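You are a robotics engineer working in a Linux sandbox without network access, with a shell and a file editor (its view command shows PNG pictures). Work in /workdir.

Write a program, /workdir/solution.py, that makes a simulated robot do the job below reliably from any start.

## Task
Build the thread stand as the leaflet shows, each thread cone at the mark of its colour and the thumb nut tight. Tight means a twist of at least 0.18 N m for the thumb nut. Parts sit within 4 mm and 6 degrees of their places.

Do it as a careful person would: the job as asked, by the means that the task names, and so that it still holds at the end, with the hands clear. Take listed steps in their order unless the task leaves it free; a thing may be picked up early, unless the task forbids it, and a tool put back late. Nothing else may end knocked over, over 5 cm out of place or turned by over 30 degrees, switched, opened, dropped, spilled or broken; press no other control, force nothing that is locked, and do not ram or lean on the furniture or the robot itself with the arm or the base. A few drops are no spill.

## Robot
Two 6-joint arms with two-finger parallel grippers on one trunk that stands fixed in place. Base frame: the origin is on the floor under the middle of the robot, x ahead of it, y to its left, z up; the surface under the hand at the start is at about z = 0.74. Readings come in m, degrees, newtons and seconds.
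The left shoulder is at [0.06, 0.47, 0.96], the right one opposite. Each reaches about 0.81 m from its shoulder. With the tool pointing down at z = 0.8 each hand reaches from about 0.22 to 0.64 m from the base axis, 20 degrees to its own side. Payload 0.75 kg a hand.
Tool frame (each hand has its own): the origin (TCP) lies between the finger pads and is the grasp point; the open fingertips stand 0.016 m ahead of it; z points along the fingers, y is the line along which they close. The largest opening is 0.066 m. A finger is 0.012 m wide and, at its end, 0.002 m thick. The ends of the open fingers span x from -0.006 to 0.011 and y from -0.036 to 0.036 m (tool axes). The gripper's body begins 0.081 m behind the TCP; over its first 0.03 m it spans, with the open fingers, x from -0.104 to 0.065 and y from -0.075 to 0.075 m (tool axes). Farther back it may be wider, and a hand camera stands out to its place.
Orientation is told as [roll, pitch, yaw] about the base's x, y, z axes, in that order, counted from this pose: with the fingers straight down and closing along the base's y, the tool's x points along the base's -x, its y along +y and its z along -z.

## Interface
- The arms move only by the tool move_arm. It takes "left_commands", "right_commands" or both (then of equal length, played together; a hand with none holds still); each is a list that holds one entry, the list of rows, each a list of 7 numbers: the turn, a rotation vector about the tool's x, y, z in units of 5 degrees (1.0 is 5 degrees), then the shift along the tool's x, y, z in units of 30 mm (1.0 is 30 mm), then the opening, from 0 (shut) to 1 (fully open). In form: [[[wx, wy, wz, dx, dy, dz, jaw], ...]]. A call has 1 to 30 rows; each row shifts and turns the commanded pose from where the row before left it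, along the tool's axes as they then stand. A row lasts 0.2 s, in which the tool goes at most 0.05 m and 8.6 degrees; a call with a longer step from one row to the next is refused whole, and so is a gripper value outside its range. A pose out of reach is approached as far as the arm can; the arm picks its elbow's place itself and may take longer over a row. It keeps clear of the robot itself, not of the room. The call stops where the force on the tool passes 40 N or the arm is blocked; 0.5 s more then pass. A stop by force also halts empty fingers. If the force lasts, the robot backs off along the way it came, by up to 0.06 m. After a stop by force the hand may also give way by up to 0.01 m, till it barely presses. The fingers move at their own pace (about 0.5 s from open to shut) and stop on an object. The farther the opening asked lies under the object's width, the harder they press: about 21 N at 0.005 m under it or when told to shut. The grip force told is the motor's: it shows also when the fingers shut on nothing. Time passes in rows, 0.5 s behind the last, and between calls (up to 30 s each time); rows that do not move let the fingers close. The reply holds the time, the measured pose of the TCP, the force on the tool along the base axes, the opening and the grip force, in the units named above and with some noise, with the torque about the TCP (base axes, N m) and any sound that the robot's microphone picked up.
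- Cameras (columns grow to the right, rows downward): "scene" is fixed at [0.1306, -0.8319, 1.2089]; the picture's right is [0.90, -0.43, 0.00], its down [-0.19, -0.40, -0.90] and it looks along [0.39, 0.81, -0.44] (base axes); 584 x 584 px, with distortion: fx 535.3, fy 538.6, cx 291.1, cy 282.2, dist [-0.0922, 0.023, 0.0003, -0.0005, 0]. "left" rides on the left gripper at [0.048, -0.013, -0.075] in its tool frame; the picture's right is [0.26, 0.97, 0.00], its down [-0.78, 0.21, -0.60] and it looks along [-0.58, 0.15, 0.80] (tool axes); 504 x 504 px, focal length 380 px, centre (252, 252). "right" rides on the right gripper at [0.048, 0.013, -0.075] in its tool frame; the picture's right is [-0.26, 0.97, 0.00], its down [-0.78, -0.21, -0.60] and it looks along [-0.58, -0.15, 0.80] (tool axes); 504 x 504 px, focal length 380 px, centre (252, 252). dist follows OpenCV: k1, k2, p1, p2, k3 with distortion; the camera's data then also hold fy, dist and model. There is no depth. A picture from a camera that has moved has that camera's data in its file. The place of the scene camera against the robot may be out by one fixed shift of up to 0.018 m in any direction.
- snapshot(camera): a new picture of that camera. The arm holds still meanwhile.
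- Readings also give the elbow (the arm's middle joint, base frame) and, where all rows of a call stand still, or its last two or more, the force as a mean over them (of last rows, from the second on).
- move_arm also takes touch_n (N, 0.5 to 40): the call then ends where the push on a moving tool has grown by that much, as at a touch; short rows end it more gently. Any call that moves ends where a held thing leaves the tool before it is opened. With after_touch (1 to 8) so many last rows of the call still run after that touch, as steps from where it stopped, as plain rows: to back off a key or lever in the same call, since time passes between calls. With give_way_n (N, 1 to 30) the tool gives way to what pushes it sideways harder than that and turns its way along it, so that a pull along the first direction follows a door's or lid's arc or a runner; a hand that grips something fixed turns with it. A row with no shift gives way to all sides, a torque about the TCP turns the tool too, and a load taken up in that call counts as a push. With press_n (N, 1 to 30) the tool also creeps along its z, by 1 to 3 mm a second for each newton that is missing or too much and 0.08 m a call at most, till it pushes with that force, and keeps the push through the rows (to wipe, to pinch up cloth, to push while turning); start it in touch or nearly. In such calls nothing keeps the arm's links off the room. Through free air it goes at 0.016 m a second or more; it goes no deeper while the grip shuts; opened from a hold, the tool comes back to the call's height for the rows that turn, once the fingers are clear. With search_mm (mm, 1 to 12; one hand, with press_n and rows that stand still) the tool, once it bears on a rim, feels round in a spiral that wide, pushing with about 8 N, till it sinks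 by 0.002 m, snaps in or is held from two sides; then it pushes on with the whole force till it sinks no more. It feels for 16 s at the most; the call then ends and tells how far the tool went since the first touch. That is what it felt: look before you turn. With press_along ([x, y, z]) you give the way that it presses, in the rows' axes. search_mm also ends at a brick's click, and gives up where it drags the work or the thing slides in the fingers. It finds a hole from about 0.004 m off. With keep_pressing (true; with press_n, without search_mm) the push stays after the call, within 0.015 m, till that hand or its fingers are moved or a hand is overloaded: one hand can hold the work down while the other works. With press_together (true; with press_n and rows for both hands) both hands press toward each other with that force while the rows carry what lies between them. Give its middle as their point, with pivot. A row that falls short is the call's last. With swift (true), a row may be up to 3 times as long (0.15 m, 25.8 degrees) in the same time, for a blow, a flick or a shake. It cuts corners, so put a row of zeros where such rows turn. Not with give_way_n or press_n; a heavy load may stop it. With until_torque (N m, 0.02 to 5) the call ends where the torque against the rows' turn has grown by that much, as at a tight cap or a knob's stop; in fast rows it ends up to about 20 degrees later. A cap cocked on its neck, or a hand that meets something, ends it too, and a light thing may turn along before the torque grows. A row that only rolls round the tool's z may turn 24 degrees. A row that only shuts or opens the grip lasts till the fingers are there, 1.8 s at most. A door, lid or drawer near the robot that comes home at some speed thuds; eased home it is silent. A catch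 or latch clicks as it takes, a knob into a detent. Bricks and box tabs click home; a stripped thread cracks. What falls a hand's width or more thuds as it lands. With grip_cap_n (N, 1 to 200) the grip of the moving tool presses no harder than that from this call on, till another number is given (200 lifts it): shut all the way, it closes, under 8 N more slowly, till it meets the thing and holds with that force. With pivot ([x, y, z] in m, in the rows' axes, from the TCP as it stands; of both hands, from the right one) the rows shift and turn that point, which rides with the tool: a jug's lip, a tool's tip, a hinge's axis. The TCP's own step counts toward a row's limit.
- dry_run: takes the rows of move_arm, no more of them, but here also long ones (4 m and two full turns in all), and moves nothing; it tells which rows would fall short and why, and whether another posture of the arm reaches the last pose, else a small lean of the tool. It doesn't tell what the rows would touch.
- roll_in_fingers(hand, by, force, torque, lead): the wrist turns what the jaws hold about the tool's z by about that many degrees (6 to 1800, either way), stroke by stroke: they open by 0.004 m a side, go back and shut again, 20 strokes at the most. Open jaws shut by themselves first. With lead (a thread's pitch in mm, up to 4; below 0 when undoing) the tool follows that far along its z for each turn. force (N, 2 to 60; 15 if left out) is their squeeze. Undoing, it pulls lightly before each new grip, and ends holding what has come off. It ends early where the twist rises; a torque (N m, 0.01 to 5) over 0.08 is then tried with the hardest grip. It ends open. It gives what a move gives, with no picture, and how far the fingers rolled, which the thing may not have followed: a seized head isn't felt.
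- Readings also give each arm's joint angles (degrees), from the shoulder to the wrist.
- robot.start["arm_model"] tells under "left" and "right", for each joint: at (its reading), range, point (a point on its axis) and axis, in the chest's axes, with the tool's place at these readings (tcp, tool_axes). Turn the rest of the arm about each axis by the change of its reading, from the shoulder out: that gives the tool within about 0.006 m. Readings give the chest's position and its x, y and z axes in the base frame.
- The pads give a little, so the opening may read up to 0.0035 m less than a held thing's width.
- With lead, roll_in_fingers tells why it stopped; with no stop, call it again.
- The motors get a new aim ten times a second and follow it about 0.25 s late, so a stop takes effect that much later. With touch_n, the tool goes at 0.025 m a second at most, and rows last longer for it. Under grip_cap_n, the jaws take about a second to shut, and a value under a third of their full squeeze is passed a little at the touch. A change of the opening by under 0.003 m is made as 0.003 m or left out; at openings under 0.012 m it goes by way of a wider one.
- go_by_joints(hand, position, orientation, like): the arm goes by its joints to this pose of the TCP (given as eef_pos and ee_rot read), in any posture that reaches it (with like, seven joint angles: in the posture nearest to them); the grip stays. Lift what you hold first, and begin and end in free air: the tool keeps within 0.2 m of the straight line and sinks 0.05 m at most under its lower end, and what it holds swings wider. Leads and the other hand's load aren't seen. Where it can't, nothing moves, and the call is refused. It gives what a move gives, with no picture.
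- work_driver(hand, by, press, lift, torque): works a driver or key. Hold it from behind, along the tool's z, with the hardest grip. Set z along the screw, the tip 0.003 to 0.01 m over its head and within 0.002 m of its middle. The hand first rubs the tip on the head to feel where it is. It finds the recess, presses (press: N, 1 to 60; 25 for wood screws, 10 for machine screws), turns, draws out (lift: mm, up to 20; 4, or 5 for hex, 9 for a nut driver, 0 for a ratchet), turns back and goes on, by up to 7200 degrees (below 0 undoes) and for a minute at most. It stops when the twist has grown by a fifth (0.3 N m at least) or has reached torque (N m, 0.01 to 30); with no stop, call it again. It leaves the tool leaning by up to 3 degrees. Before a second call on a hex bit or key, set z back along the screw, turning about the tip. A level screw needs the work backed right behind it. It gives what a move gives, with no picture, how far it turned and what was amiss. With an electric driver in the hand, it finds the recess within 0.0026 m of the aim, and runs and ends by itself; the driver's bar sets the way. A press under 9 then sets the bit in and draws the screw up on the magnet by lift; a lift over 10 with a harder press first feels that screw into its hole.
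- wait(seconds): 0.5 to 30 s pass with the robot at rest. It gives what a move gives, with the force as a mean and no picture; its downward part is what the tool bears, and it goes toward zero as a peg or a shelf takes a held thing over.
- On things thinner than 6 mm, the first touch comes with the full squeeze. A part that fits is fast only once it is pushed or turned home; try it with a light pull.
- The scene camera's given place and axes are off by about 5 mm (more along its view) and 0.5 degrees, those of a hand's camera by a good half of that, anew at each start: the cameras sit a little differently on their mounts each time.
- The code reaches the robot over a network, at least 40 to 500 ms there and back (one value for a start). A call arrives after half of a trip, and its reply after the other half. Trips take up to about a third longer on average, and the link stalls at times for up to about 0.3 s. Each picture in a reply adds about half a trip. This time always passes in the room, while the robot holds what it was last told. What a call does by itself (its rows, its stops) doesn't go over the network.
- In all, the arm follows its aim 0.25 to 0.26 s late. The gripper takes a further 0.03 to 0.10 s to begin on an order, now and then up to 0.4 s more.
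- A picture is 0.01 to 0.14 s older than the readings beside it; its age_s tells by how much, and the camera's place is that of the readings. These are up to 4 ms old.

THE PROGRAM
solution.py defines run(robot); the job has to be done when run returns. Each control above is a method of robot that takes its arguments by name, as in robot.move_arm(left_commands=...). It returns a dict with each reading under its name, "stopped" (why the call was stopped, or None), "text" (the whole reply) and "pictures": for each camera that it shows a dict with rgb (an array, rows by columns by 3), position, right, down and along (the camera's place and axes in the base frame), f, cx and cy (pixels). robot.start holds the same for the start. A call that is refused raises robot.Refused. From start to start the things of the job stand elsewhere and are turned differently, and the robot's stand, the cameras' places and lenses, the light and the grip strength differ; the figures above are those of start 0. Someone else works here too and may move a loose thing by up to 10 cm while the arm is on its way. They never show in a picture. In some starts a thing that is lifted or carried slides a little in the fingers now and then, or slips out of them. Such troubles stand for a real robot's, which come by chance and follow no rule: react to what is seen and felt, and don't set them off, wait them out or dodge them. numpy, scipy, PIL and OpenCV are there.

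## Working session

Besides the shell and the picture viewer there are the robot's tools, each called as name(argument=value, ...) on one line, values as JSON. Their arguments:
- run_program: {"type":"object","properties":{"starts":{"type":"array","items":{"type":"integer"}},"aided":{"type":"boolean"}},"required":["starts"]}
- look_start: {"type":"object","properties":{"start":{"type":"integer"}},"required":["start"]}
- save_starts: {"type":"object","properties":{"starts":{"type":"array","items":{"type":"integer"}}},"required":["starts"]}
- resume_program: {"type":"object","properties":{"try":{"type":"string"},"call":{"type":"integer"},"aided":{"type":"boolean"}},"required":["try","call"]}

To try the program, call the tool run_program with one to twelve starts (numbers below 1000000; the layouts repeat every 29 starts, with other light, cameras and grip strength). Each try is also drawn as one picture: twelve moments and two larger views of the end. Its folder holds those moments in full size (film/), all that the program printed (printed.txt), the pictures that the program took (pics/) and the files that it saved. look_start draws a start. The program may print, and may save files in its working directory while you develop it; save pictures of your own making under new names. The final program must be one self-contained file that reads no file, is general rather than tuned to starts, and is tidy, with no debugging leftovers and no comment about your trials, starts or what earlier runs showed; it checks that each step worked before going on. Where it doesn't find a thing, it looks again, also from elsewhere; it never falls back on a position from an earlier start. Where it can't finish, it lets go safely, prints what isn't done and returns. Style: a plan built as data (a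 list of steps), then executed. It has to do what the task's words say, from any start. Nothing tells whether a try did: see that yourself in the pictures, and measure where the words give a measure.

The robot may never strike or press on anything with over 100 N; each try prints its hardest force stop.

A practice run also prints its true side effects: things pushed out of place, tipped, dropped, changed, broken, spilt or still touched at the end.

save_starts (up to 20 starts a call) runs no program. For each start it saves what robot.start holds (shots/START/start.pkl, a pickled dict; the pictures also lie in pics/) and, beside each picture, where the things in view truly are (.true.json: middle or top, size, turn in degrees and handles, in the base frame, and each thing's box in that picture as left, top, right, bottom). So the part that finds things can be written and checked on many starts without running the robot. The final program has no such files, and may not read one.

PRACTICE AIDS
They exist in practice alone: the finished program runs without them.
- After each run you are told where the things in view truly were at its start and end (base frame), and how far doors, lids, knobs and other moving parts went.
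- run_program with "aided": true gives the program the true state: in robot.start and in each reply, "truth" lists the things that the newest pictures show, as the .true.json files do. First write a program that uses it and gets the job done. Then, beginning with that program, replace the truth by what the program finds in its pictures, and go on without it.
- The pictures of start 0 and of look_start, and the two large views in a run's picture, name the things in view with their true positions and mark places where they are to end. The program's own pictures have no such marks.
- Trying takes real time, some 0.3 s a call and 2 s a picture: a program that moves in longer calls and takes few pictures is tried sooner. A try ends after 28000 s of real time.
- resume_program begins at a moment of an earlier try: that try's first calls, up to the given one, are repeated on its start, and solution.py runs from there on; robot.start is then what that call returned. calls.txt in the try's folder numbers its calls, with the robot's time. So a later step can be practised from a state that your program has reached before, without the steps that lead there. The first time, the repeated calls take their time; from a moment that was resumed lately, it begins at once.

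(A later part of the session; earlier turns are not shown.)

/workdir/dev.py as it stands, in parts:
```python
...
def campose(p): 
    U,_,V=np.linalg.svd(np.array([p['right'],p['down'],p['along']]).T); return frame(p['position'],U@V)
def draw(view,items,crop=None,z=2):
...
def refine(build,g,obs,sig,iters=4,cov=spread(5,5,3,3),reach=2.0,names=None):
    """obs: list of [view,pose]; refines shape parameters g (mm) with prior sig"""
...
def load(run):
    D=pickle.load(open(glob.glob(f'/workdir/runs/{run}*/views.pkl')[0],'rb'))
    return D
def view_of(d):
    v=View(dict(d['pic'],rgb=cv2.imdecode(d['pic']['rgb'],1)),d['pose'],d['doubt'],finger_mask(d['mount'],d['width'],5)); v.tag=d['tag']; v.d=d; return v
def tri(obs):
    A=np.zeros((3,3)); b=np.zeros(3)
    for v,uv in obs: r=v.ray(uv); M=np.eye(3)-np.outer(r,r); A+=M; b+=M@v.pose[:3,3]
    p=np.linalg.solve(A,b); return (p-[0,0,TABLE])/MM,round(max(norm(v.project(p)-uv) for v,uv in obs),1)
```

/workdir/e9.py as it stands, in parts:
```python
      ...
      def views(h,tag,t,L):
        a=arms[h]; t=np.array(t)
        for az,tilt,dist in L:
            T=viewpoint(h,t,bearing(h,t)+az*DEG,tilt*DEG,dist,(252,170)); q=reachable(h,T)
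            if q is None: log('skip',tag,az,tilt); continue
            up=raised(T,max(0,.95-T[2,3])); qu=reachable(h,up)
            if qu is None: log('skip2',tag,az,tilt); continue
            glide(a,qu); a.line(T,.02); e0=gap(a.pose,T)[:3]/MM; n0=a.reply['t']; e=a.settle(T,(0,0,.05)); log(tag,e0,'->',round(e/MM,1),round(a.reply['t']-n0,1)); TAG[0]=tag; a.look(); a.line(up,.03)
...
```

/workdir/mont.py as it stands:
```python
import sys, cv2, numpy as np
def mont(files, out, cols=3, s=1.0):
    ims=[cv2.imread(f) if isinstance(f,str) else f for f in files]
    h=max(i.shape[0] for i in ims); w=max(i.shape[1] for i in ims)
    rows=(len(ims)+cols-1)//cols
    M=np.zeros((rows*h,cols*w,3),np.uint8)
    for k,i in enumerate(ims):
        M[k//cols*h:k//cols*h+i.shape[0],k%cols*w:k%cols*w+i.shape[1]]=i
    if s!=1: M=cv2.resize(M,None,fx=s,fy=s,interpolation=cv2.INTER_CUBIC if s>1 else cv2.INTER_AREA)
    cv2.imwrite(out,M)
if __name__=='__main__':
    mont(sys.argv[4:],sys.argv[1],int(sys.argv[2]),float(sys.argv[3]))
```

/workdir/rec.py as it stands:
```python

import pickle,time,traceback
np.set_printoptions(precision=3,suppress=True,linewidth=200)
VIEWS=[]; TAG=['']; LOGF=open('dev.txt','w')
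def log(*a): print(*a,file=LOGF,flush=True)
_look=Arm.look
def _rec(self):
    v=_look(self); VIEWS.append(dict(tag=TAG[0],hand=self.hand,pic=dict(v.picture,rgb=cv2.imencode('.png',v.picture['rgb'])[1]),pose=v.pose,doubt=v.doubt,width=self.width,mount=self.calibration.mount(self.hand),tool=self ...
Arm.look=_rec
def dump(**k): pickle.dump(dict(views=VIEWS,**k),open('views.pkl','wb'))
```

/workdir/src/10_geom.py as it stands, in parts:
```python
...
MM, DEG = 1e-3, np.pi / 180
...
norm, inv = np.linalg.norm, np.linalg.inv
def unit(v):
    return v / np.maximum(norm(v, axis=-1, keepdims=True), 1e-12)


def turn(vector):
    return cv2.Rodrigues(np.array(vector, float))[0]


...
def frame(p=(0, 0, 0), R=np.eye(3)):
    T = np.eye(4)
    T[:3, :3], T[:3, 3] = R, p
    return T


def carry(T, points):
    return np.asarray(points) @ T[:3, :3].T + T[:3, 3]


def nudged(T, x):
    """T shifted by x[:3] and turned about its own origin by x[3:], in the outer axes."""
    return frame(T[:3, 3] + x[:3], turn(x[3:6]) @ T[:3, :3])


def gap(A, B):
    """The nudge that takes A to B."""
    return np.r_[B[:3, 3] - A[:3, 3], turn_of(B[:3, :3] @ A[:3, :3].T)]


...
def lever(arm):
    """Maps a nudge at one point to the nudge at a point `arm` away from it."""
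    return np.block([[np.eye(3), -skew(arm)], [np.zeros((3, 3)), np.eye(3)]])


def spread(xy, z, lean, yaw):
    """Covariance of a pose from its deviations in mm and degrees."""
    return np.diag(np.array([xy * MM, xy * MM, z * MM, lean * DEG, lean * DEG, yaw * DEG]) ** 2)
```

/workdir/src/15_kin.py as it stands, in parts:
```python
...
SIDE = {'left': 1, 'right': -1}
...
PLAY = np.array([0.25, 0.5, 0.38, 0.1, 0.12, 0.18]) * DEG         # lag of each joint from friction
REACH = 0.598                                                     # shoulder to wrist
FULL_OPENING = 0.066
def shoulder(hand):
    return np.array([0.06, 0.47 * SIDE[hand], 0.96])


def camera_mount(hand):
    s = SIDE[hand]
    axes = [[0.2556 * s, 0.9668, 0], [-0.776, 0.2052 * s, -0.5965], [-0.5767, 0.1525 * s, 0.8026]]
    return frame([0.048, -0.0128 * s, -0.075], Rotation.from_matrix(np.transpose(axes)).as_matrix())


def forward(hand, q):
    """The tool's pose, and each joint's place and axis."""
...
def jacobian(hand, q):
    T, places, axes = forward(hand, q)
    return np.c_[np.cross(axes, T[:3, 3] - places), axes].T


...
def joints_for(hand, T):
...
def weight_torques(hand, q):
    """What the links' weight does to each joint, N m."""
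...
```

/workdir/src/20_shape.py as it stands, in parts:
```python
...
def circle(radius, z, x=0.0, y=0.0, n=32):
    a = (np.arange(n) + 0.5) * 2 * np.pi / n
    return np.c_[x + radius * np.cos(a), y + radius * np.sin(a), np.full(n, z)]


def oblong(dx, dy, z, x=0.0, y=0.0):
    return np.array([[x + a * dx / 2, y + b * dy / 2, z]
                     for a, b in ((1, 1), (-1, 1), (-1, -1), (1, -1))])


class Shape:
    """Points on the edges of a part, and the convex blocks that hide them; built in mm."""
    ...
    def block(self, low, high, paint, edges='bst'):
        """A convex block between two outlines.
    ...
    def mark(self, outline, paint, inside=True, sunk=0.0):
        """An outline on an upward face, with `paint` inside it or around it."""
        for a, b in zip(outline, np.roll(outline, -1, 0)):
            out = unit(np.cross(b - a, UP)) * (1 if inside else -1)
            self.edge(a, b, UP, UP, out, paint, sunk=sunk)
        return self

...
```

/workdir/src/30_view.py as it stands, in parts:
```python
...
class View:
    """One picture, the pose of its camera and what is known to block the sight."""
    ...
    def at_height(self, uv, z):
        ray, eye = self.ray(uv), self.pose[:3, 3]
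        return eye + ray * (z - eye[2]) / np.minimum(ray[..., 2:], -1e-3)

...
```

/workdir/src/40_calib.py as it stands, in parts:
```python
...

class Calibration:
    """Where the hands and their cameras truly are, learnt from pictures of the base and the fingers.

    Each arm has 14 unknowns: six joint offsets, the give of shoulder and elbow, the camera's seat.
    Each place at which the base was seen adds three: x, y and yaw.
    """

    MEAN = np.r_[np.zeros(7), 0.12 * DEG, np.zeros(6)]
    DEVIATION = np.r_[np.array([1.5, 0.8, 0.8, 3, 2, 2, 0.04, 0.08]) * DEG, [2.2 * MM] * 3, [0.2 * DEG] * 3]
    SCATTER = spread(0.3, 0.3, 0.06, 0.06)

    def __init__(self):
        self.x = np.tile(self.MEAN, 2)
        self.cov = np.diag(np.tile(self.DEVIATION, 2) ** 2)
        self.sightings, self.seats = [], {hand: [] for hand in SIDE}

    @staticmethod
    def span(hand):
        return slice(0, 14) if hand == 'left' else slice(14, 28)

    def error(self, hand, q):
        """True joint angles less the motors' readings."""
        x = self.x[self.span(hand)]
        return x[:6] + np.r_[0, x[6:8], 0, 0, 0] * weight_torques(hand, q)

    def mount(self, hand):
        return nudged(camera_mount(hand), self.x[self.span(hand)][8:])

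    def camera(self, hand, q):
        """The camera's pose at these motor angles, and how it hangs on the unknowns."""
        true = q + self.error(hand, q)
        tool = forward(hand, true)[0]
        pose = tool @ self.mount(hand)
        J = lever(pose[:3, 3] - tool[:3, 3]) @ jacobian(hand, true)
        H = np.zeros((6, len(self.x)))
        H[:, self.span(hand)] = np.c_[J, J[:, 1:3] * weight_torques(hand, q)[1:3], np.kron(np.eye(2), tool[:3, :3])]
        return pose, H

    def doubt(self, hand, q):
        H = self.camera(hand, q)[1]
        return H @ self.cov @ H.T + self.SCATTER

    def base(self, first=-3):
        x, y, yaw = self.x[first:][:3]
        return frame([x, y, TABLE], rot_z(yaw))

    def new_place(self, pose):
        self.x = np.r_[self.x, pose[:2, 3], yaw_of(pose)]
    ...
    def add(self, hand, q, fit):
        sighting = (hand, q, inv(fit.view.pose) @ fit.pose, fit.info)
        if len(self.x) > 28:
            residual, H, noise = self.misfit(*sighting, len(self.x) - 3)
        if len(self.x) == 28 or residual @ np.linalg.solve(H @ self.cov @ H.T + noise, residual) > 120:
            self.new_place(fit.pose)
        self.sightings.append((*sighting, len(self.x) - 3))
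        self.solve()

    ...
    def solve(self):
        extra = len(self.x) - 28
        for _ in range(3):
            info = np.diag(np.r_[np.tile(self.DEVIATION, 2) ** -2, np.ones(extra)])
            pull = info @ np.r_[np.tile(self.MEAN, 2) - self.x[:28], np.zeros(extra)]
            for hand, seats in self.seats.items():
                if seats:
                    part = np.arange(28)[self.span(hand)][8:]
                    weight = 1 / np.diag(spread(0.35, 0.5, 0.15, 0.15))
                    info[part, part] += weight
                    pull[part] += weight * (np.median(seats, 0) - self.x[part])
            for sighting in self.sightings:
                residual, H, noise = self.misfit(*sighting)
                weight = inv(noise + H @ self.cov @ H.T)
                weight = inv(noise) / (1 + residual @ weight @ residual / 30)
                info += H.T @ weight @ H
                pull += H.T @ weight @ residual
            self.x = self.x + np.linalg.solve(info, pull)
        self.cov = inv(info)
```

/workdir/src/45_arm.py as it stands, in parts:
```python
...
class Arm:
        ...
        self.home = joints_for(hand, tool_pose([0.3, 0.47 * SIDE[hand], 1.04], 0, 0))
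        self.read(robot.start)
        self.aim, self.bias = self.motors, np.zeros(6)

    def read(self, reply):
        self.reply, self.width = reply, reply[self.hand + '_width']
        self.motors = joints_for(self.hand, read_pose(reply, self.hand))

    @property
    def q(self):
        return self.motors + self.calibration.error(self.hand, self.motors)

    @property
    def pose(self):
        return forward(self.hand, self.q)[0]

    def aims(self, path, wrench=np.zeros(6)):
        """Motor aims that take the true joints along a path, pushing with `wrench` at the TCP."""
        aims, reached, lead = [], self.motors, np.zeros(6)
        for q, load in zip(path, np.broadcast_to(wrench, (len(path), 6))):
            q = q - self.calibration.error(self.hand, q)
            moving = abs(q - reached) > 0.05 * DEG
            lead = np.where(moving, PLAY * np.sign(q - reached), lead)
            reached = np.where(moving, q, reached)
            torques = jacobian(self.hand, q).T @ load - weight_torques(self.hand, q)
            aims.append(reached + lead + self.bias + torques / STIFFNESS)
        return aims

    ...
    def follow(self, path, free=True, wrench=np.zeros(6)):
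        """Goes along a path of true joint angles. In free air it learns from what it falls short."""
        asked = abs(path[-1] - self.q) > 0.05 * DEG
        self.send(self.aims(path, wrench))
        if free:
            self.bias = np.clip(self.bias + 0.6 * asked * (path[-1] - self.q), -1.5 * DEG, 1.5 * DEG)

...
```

```bash
cd /workdir; cat >> dev.py <<'EOF'
import copy
def moved(s,T):
    s=copy.deepcopy(s); R=T[:3,:3]; s.data[:,:3]=carry(T,s.data[:,:3])
    for i in (3,6,9,12): s.data[:,i:i+3]=s.data[:,i:i+3]@R.T
    s.blocks=[(f@R.T,o+(f@R.T)@T[:3,3]) for f,o in s.blocks]; return s
def fitpart(build,names,g,sig,views,T,psig=(5,5,4,.01,.01,.01),reaches=(5,4,3,2,1.5),crop=70,z=3,mid=.02):
    n=len(g); G=np.r_[g,np.zeros(6)]; U=[MM]*3+[DEG]*3
    b=lambda G:moved(build(G[:n]),nudged(frame(R=T[:3,:3]),G[n:]*U))
    for v in views: v.doubt=spread(.3,.3,.05,.05)
    import io,contextlib
    for r in reaches:
        with contextlib.redirect_stdout(io.StringIO()) as o: G=refine(b,G,[[v,frame(T[:3,3])] for v in views],np.r_[np.broadcast_to(sig,n),psig],2,spread(.01,.01,.001,.001),r,names+',x,y,z,lx,ly,yaw')
    print(o.getvalue(),end=''); P=nudged(T,G[n:]*U)
    return [draw(v,[(build(G[:n]),P)],(carry(P,[0,0,mid]),crop),z) for v in views]
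EOF
cat > t10.py <<'EOF'
from dev import *
D=load('012'); V=[view_of(d) for d in D['views'] if d['tag']!='cal']
def lower(g):
    w,sw,z0,z1,a,b,d=g; s=Shape(1.5)
    s.block(oblong(w,w,26),oblong(w,w,z0),'any','s').block(oblong(sw,sw,z0),oblong(sw,sw,z1),'black')
    return s.mark(oblong(a,a,z1),'black',False).mark(oblong(b,b,z1-d),'black',sunk=d)
def upper(g):
    w,cw,z0,z1,z2,z3,r=g; s=Shape(1.5)
    s.block(oblong(w,w,26),oblong(w,w,z0),'any','s').block(oblong(cw,cw,z0),oblong(cw,cw,z1),'black').block(oblong(w,w,z1),oblong(w,w,z2),'any','bsT')
    return s.block(circle(r,z2,n=16),circle(r,z3,n=16),'any','st')
def nut(g):
    r,z0,z1,h=g; return Shape(1.5).block(circle(r,z0),circle(r,z1),'black','bsT').mark(circle(h,z1+1,n=16),'black',False)
def plate(g):
    r,z0,z1,rt,zt,h,hi,d=g; return Shape(2).block(circle(r,z0),circle(r,z1),'black','bsT').mark(circle(rt,zt),'grey').mark(circle(h,zt,n=16),'grey',False)
def rack(g):
    w,y0,y1,t,rp,ru,rl,yu,yl,sp=g; s=Shape(2).block(oblong(w,y1-y0,0,0,(y0+y1)/2),oblong(w,y1-y0,t,0,(y0+y1)/2),'wood','t')
    for y,r in [(-sp*i,rp) for i in range(4)]+[(yu,ru),(yl,rl)]: s.mark(circle(r,t,0,y,16),'wood',False)
    return s
M=V[5:9]
ims=fitpart(lower,'w,sw,z0,z1,a,b,d',[16,21,100,135,16,12,2],[1,1,4,.01,1,1,.5],M,frame([.498,-.360,.7435]),(5,5,4,2,2,5),(8,6,4,3,2,1.5),mid=.11)[:2]
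ims+=fitpart(upper,'w,cw,z0,z1,z2,z3,r',[12,20,94,98,119,132,3],[1,2,4,4,4,4,.5],M,frame([.498,-.315,.7435]),(5,5,.01,2,2,5),(8,6,4,3,2,1.5),mid=.11)[:2]
ims+=fitpart(nut,'r,z0,z1,h',[15,6,16,3],[2,3,3,1],[V[i] for i in (2,5,8,9)],frame([.437,-.399,.7375]),(5,5,.01,.01,.01,.01),mid=.01)[-1:]
ims+=fitpart(plate,'r,z0,z1,rt,zt,h,hi,d',[28,1,7,25,9,6.5,4.5,2],[1,1,1,1,.01,1,1,1],V[:3],frame([.311,-.415,.738]),reaches=(12,8,5,3,2,1.5),mid=0)[-1:]
ims+=fitpart(rack,'w,y0,y1,t,rp,ru,rl,yu,yl,sp',[42,-213,18,30,5,9,12,-145,-190,35],[3,5,3,.01,1,1,1,2,2,.3],V[3:9],frame([.498,-.170,.7375]),(5,5,4,.01,.01,2),crop=210,z=1)[1:3]
mont(ims,'v/a.png',4,1)
print(np.sqrt(np.diag(D['views'][-3]['doubt']))/[MM,MM,MM,DEG,DEG,DEG])
EOF
python t10.py
```

```text
support 0.79 w=15.46(0.15) sw=20.92(0.10) z0=95.06(0.29) z1=135.00(0.01) a=11.75(0.21) b=12.05(0.13) d=1.49(0.16) x=-1.04(0.45) y=-0.18(0.28) z=1.17(0.40) lx=-0.09(0.09) ly=0.01(0.16) yaw=-0.73(0.29)
support 0.66 w=11.21(0.12) cw=20.19(0.19) z0=95.26(0.54) z1=95.34(0.53) z2=120.17(0.58) z3=132.73(0.52) r=2.03(0.10) x=-0.65(0.58) y=-0.24(0.32) z=0.00(0.01) lx=-0.10(0.13) ly=0.07(0.26) yaw=-0.54(0.55)
support 0.57 r=15.30(0.14) z0=8.60(0.58) z1=16.25(0.60) h=3.46(0.16) x=0.18(0.30) y=-0.85(0.34) z=0.00(0.01) lx=-0.00(0.01) ly=-0.00(0.01) yaw=0.00(0.01)
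support 0.94 r=28.06(0.14) z0=0.19(0.28) z1=7.99(0.22) rt=25.55(0.12) zt=9.00(0.01) h=6.99(0.07) hi=4.50(1.00) d=2.00(1.00) x=-0.52(0.31) y=2.92(0.21) z=1.88(0.59) lx=-0.00(0.01) ly=-0.00(0.01) yaw=-0.00(0.01)
support 0.77 w=44.19(0.12) y0=-215.32(0.44) y1=20.02(0.30) t=30.00(0.01) rp=5.34(0.07) ru=9.65(0.09) rl=12.68(0.09) yu=-145.19(0.33) yl=-190.23(0.39) sp=35.04(0.10) x=1.12(0.26) y=-0.01(0.33) z=-0.82(0.47) lx=-0.00(0.01) ly=-0.00(0.01) yaw=-0.65(0.04)
[0.884 0.624 0.417 0.082 0.087 0.139]
```

View /workdir/v/a.png

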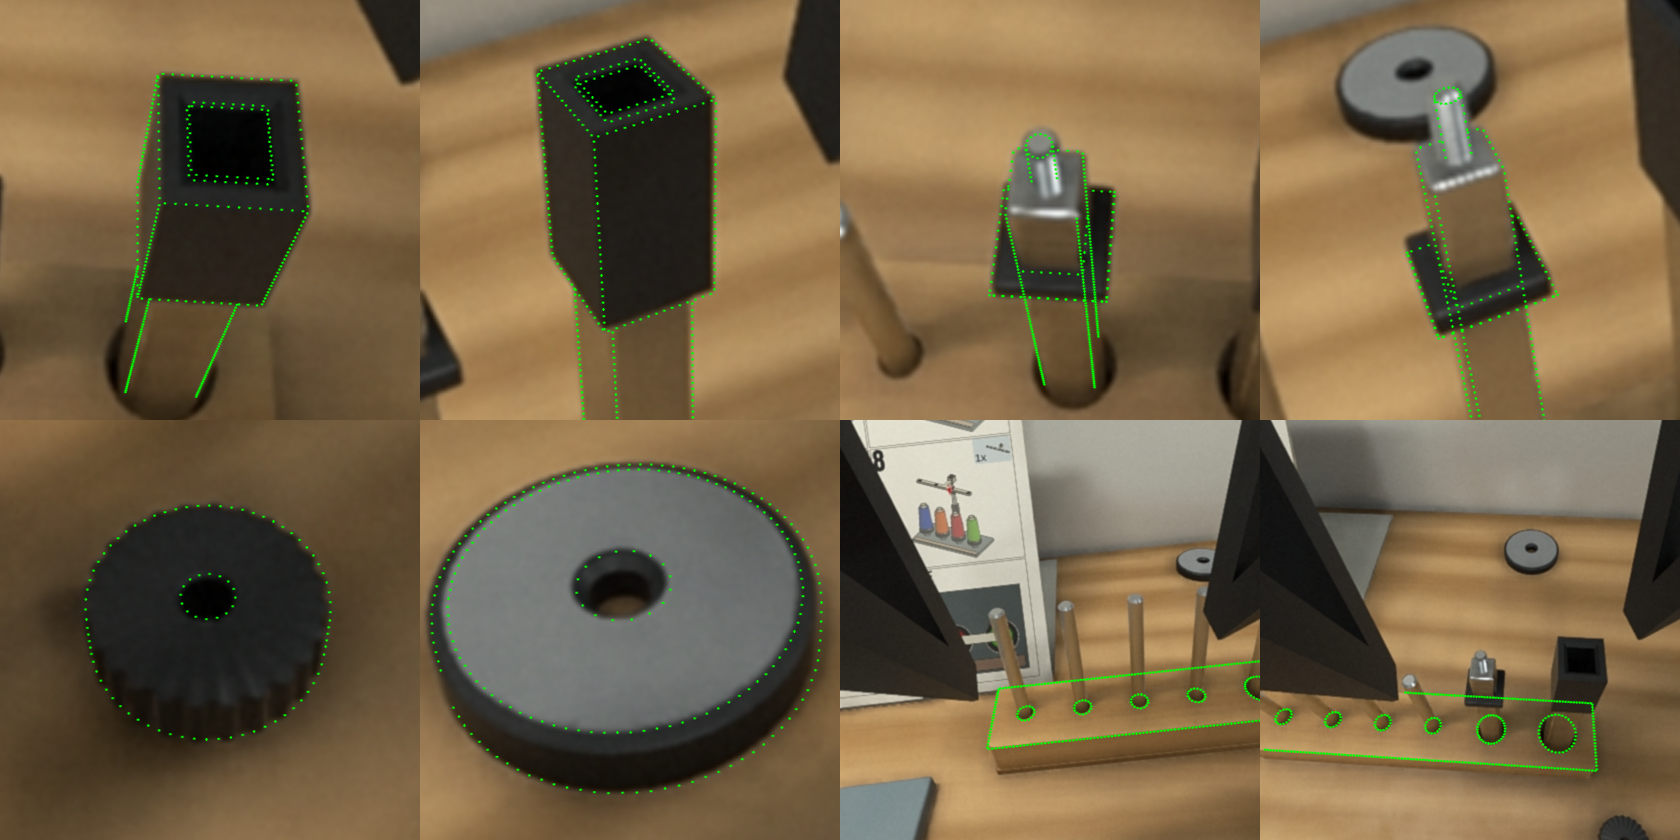

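```bash
cd /workdir; cat > t11.py <<'EOF'
from dev import *
D=pickle.load(open('v/cal.pkl','rb'))
FM={(0,'left'):(1.3,-.9,0),(0,'right'):(1,1.6,-2.7),(9,'left'):(1.2,2.1,-1),(9,'right'):(.3,2.2,-.5),(17,'left'):(-1.1,-2,-1),(17,'right'):(1.7,-.9,-4.2)}
for d in D: d['qi']=joints_for(d['h'],d['cam']@inv(camera_mount(d['h']))); d['g']=weight_torques(d['h'],d['qi'])
def pred(d,y):
    h=d['h']; q=d['qi']+y[:6]+y[6:12]*d['g']; T,P,A=forward(h,q)
    T=T.copy(); T[:3,3]+=y[18:21]+y[21]*unit(P[2]-P[1])+y[22]*unit(P[4]-P[2])+y[23]*T[:3,2]
    Rb=turn([y[24],y[25],0]); T=frame(shoulder(h)+Rb@(T[:3,3]-shoulder(h)),Rb@T[:3,:3])
    return T@nudged(camera_mount(h),y[12:18])
for name,on in (('plain',[]),('shoulder',[18,19,20]),('links',[21,22,23]),('sh+tilt',[18,19,20,24,25]),('all',[18,19,20,21,22,23,24,25])):
  print('==',name); cost=[]
  for st in (0,9,17):
   for h in SIDE:
    E=[d for d in D if d['st']==st and d['h']==h and d['k']%28<22]; B=E[0]['B']
    sig=np.r_[[.03]*6,1e-6,.001,.002,1e-6,1e-6,1e-6,[.0005]*3,[.003]*3,[1e-6]*8]; sig[on]=.004; mean=np.zeros(26); mean[12:15]=np.array(FM[st,h])*MM
    y=np.r_[mean,0,0,0]; sg=np.r_[sig,.0007,.0007,.006]; m0=y.copy(); tcp=inv(camera_mount(h))
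    f=lambda y:np.concatenate([gap(pred(d,y)@tcp,nudged(B,np.r_[y[26],y[27],0,0,0,y[28]])@d['rel']@tcp)/[.3*MM,.3*MM,.3*MM,.07*DEG,.07*DEG,.07*DEG] for d in E]+[(y-m0)/sg])
    for it in range(3):
        r=f(y); J=np.array([(f(y+1e-3*sg[i]*np.eye(29)[i])-r)*1e3 for i in range(29)]).T; y=y-sg*np.linalg.lstsq(J,r,rcond=None)[0]
    r=f(y); cost.append(round(r@r))
    if name in('shoulder','all'): print(st,h,(y[:6]/DEG).round(2),(y[7:9]/DEG).round(2),(y[18:24]/MM).round(1),(y[24:26]/DEG).round(2))
  print(cost)
EOF
python t11.py
```

```text
== plain
[149, 111, 135, 85, 118, 242]
== shoulder
0 left [-0.84  0.5  -0.35  1.54 -2.53 -1.  ] [-0.01  0.1 ] [-5.6  0.1  0.8 -0.   0.  -0. ] [ 0. -0.]
0 right [-0.72  0.52 -0.28  0.93  1.2   1.34] [-0.02  0.11] [ 0.1 -0.2  1.6  0.   0.  -0. ] [-0. -0.]
9 left [ 1.58  0.06 -0.38 -4.28  1.67 -0.14] [-0.02 -0.01] [ 0.6  1.8 -0.9  0.   0.  -0. ] [-0.  0.]
9 right [-0.36  0.1  -0.01  1.81 -0.54 -2.44] [-0.01 -0.06] [-1.9 -4.   0.7  0.   0.  -0. ] [0. 0.]
17 left [ 0.67  0.36 -0.49 -2.36  0.55  1.7 ] [-0.02  0.09] [ 0.2  2.5  0.9 -0.  -0.  -0. ] [ 0. -0.]
17 right [ 0.38  0.53  0.21 -2.43  1.22 -1.95] [-0.02  0.06] [ 2.8  2.9  2.7  0.  -0.  -0. ] [-0. -0.]
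[122, 105, 128, 54, 110, 193]
== links
[128, 104, 132, 79, 106, 220]
== sh+tilt
[114, 54, 75, 48, 108, 81]
== all
0 left [-0.83  0.19 -0.32  1.49 -2.48 -0.99] [0.01 0.09] [-5.2 -0.5  0.1 -0.6 -0.1 -1.5] [0.21 0.04]
0 right [-0.7   0.58 -0.14  1.15  1.22  1.37] [-0.01  0.06] [ 0.4 -0.8  1.  -0.   0.4 -0.9] [-0.01 -0.39]
9 left [ 1.57  0.25 -0.35 -4.12  1.63 -0.15] [-0.02 -0.02] [-0.   2.3 -0.4  0.3  0.5  0.3] [-0.35  0.06]
9 right [-0.38 -0.05 -0.14  1.75 -0.55 -2.46] [0.   0.02] [-2.5 -4.5  1.3  0.   0.9  0.2] [-0.    0.11]
17 left [ 0.67  0.38 -0.41 -2.38  0.57  1.7 ] [-0.02  0.05] [ 0.9  1.8  0.2 -0.6 -0.6 -1.3] [-0.   -0.06]
17 right [ 0.39  0.31  0.49 -2.1   1.29 -1.96] [-0.01 -0.05] [ 3.2  2.5  2.1 -0.2  0.3 -0.6] [-0.35 -0.35]
[108, 50, 74, 46, 103, 80]
```

```bash
cd /workdir
python - <<'EOF'
s=open('src/40_calib.py').read()
a=s.index('class Calibration'); b=s.index('    def doubt(')
s=s[:a]+'''class Calibration:
    """Where the hands and their cameras truly are, learnt from pictures of the base and the fingers.

    Each arm has 17 unknowns: six joint offsets, the shift and lean of its foot, its camera's seat.
    Each place at which the base was seen adds three: x, y and yaw.
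    """

    DEVIATION = np.r_[np.array([1.5, 0.6, 0.6, 3, 2, 2]) * DEG, [2.5 * MM] * 3, [0.25 * DEG] * 2,
                      [2.2 * MM] * 3, [0.2 * DEG] * 3]
    SPAN = {'left': np.arange(17), 'right': np.arange(17, 34)}
    SCATTER = spread(0.25, 0.25, 0.05, 0.05)

    def __init__(self):
        self.x, self.cov = np.zeros(34), np.diag(np.tile(self.DEVIATION, 2) ** 2)
        self.sightings, self.seats = [], {hand: [] for hand in SIDE}

    def foot(self, hand):
        ideal = frame(shoulder(hand))
        return nudged(ideal, np.r_[self.x[self.SPAN[hand][6:11]], 0]) @ inv(ideal)

    def mount(self, hand):
        return nudged(camera_mount(hand), self.x[self.SPAN[hand][11:]])

    def tool(self, hand, motors):
        return self.foot(hand) @ forward(hand, motors + self.x[self.SPAN[hand][:6]])[0]

    def motors(self, hand, tool):
        return joints_for(hand, inv(self.foot(hand)) @ tool) - self.x[self.SPAN[hand][:6]]

    def camera(self, hand, motors):
        """The camera's pose at these motor angles, and how it hangs on the unknowns."""
        tool = self.tool(hand, motors)
        pose = tool @ self.mount(hand)
        H = np.zeros((6, len(self.x)))
        H[:, self.SPAN[hand]] = np.c_[lever(pose[:3, 3] - tool[:3, 3]) @ jacobian(hand, motors),
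                                      lever(pose[:3, 3] - shoulder(hand))[:, :5],
                                      np.kron(np.eye(2), tool[:3, :3])]
        return pose, H

'''+s[b:]
s=s.replace("len(self.x) > 28","self.sightings").replace("len(self.x) == 28","not self.sightings").replace("len(self.x) - 28","len(self.x) - 34")
s=s.replace("np.r_[np.tile(self.MEAN, 2) - self.x[:28], np.zeros(extra)]","np.r_[-self.x[:34], np.zeros(extra)]").replace("np.arange(28)[self.span(hand)][8:]","self.SPAN[hand][11:]")
open('src/40_calib.py','w').write(s)
s=open('src/45_arm.py').read()
a=s.index("    @property\n    def q("); b=s.index("    def aims(")
s=s[:a]+'''    @property
    def pose(self):
        return self.calibration.tool(self.hand, self.motors)

    @property
    def q(self):
        return joints_for(self.hand, self.pose)

    def to_motors(self, q):
        return self.calibration.motors(self.hand, forward(self.hand, q)[0])

'''+s[b:]
s=s.replace("q = q - self.calibration.error(self.hand, q)","q = self.to_motors(q)")
s=s.replace("""        asked = abs(path[-1] - self.q) > 0.05 * DEG
""","""        goal = self.to_motors(path[-1])
        asked = abs(goal - self.motors) > 0.05 * DEG
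""").replace("asked * (path[-1] - self.q)","asked * (goal - self.motors)")
open('src/45_arm.py','w').write(s)
s=open('src/15_kin.py').read()
s=s.replace("REACH = 0.598 ","REACH = 0.594 ")
open('src/15_kin.py','w').write(s)
EOF
cat > t12.py <<'EOF'
from dev import *
ims=[]
for st in (0,5,8,13,20,27):
    s=pickle.load(open(f'shots/{st}/start.pkl','rb')); ims.append(s['pictures']['scene']['rgb'][40:470,:,::-1].copy())
mont(ims,'v/a.png',3,1)
EOF
python t12.py
```

```text
(no output)
```

View /workdir/v/a.png

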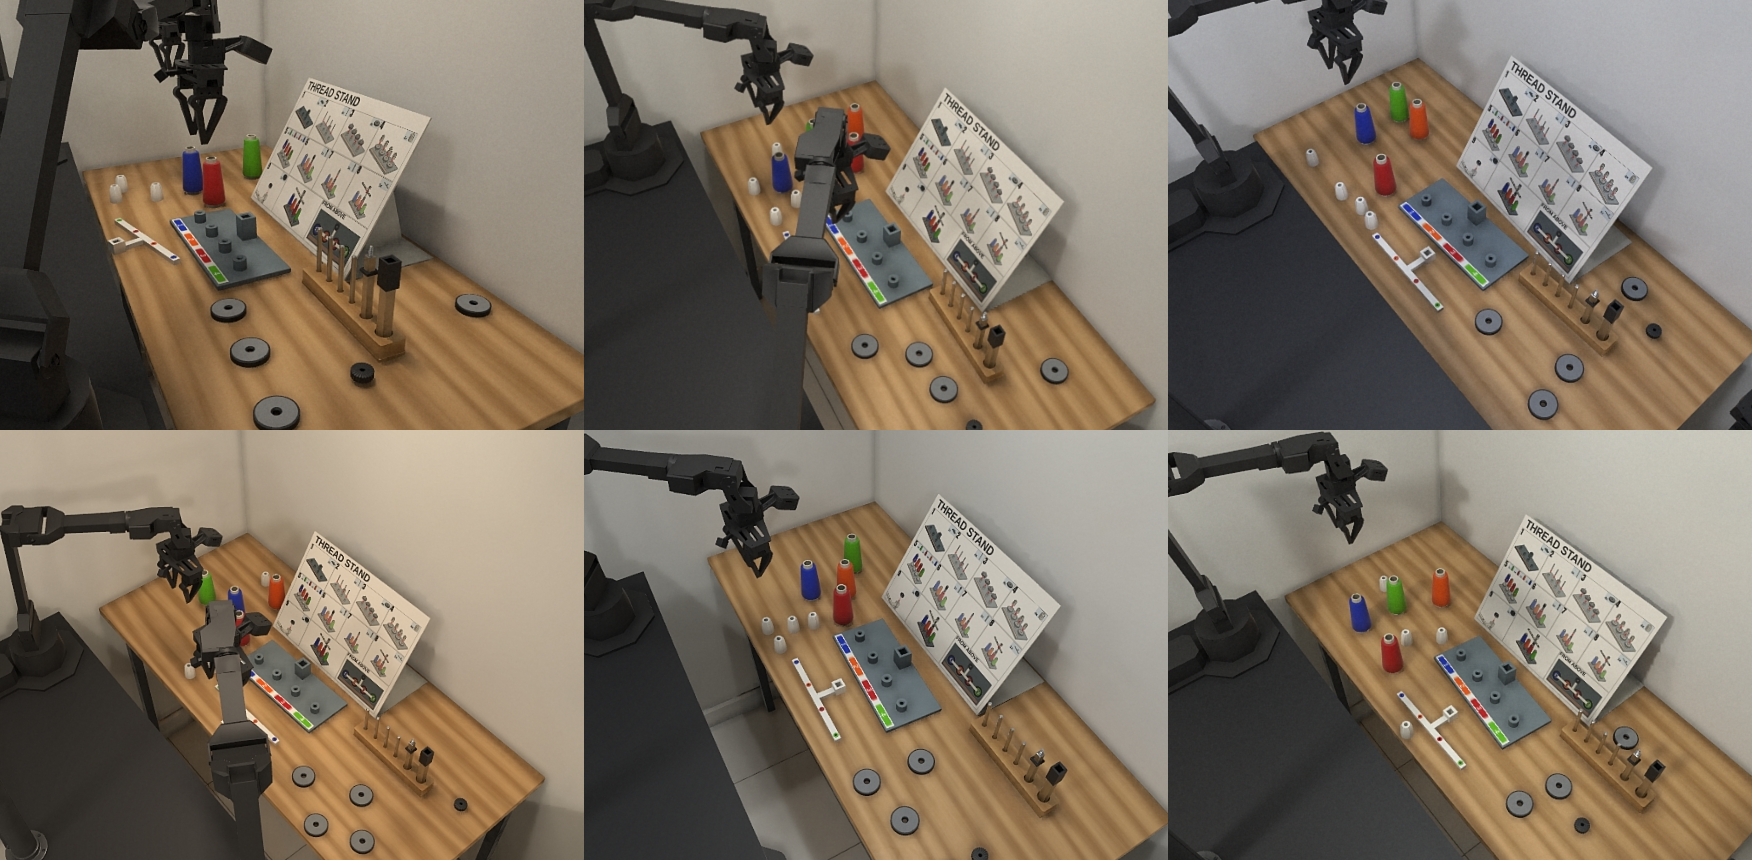

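```bash
cd /workdir; cat > t12.py <<'EOF'
from dev import *
C={0:((0,0),[(251,207),(349,283),(308,78),(431,119)],[(83,171)]),8:((1168,0),[(1457,168),(1573,281),(1510,56),(1651,169)],[(1253,135),(1419,59)]),20:((584,430),[(882,608),(979,714),(938,494),(1061,606)],[(708,561),(874,502)]),
27:((1168,430),[(1476,622),(1586,721),(1525,515),(1667,616)],[(1284,598),(1441,521)]),5:((584,0),[(885,197),(984,309),(945,88),(1063,201)],[(700,133),(876,81),(1156,400)]),13:((0,430),[(270,628),(376,717),(315,532),(431,615)],[(99,609),(249,533),(545,780)])}
for st,(o,P,Tb) in C.items():
    s=pickle.load(open(f'shots/{st}/start.pkl','rb')); p=s['pictures']['scene']; v=View(p,campose(p),0); P=np.array(P,float)-o+[0,40]
    b=[t for c in ('scene','left','right') for t in json.load(open(f'shots/{st}/pics/000_{c}.true.json'))['things'] if 'base' in t['name']][0]
    A=v.at_height(P[:2],.742); d=A[0]-A[1]
    z=min(np.arange(.85,1.1,.002),key=lambda z:np.abs((v.at_height(P[2:],z)-A)@unit(d)).sum()); Tp=v.at_height(P[2:],z)
    print(st,b['centre'][:2],b['yaw']+90,'leaf mid',A.mean(0)[:2],'rel',A.mean(0)[:2]-b['centre'][:2],'w %.3f yaw %.1f top z %.3f dx %.3f'%(norm(d),np.degrees(np.arctan2(-d[0],d[1])),z,(Tp-A)[:,0].mean()),'table',v.at_height(np.array(Tb,float)-o+[0,40],.74)[:,:2].ravel())
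EOF
python t12.py
```

```text
0 [0.404, 0.038] 1.0 leaf mid [0.547 0.021] rel [ 0.143 -0.017] w 0.382 yaw 3.9 top z 1.012 dx 0.137 table [0.216 0.654]
8 [0.434, 0.142] 2.0 leaf mid [0.544 0.105] rel [ 0.11  -0.037] w 0.414 yaw -1.7 top z 1.004 dx 0.142 table [0.202 0.752 0.745 0.742]
20 [0.582, 0.089] -4.0 leaf mid [0.699 0.073] rel [ 0.117 -0.016] w 0.387 yaw 3.5 top z 1.024 dx 0.137 table [0.355 0.67  0.899 0.683]
27 [0.495, 0.047] -6.0 leaf mid [0.603 0.057] rel [0.108 0.01 ] w 0.391 yaw 1.0 top z 1.012 dx 0.139 table [0.239 0.651 0.787 0.661]
5 [0.477, 0.04] 1.0 leaf mid [ 0.596 -0.007] rel [ 0.119 -0.047] w 0.400 yaw 4.0 top z 1.006 dx 0.150 table [ 0.248  0.654  0.793  0.643  0.79  -0.548]
13 [0.55, 0.058] 2.0 leaf mid [0.634 0.02 ] rel [ 0.084 -0.038] w 0.411 yaw 2.9 top z 0.994 dx 0.161 table [ 0.285  0.598  0.825  0.596  0.834 -0.576]
```

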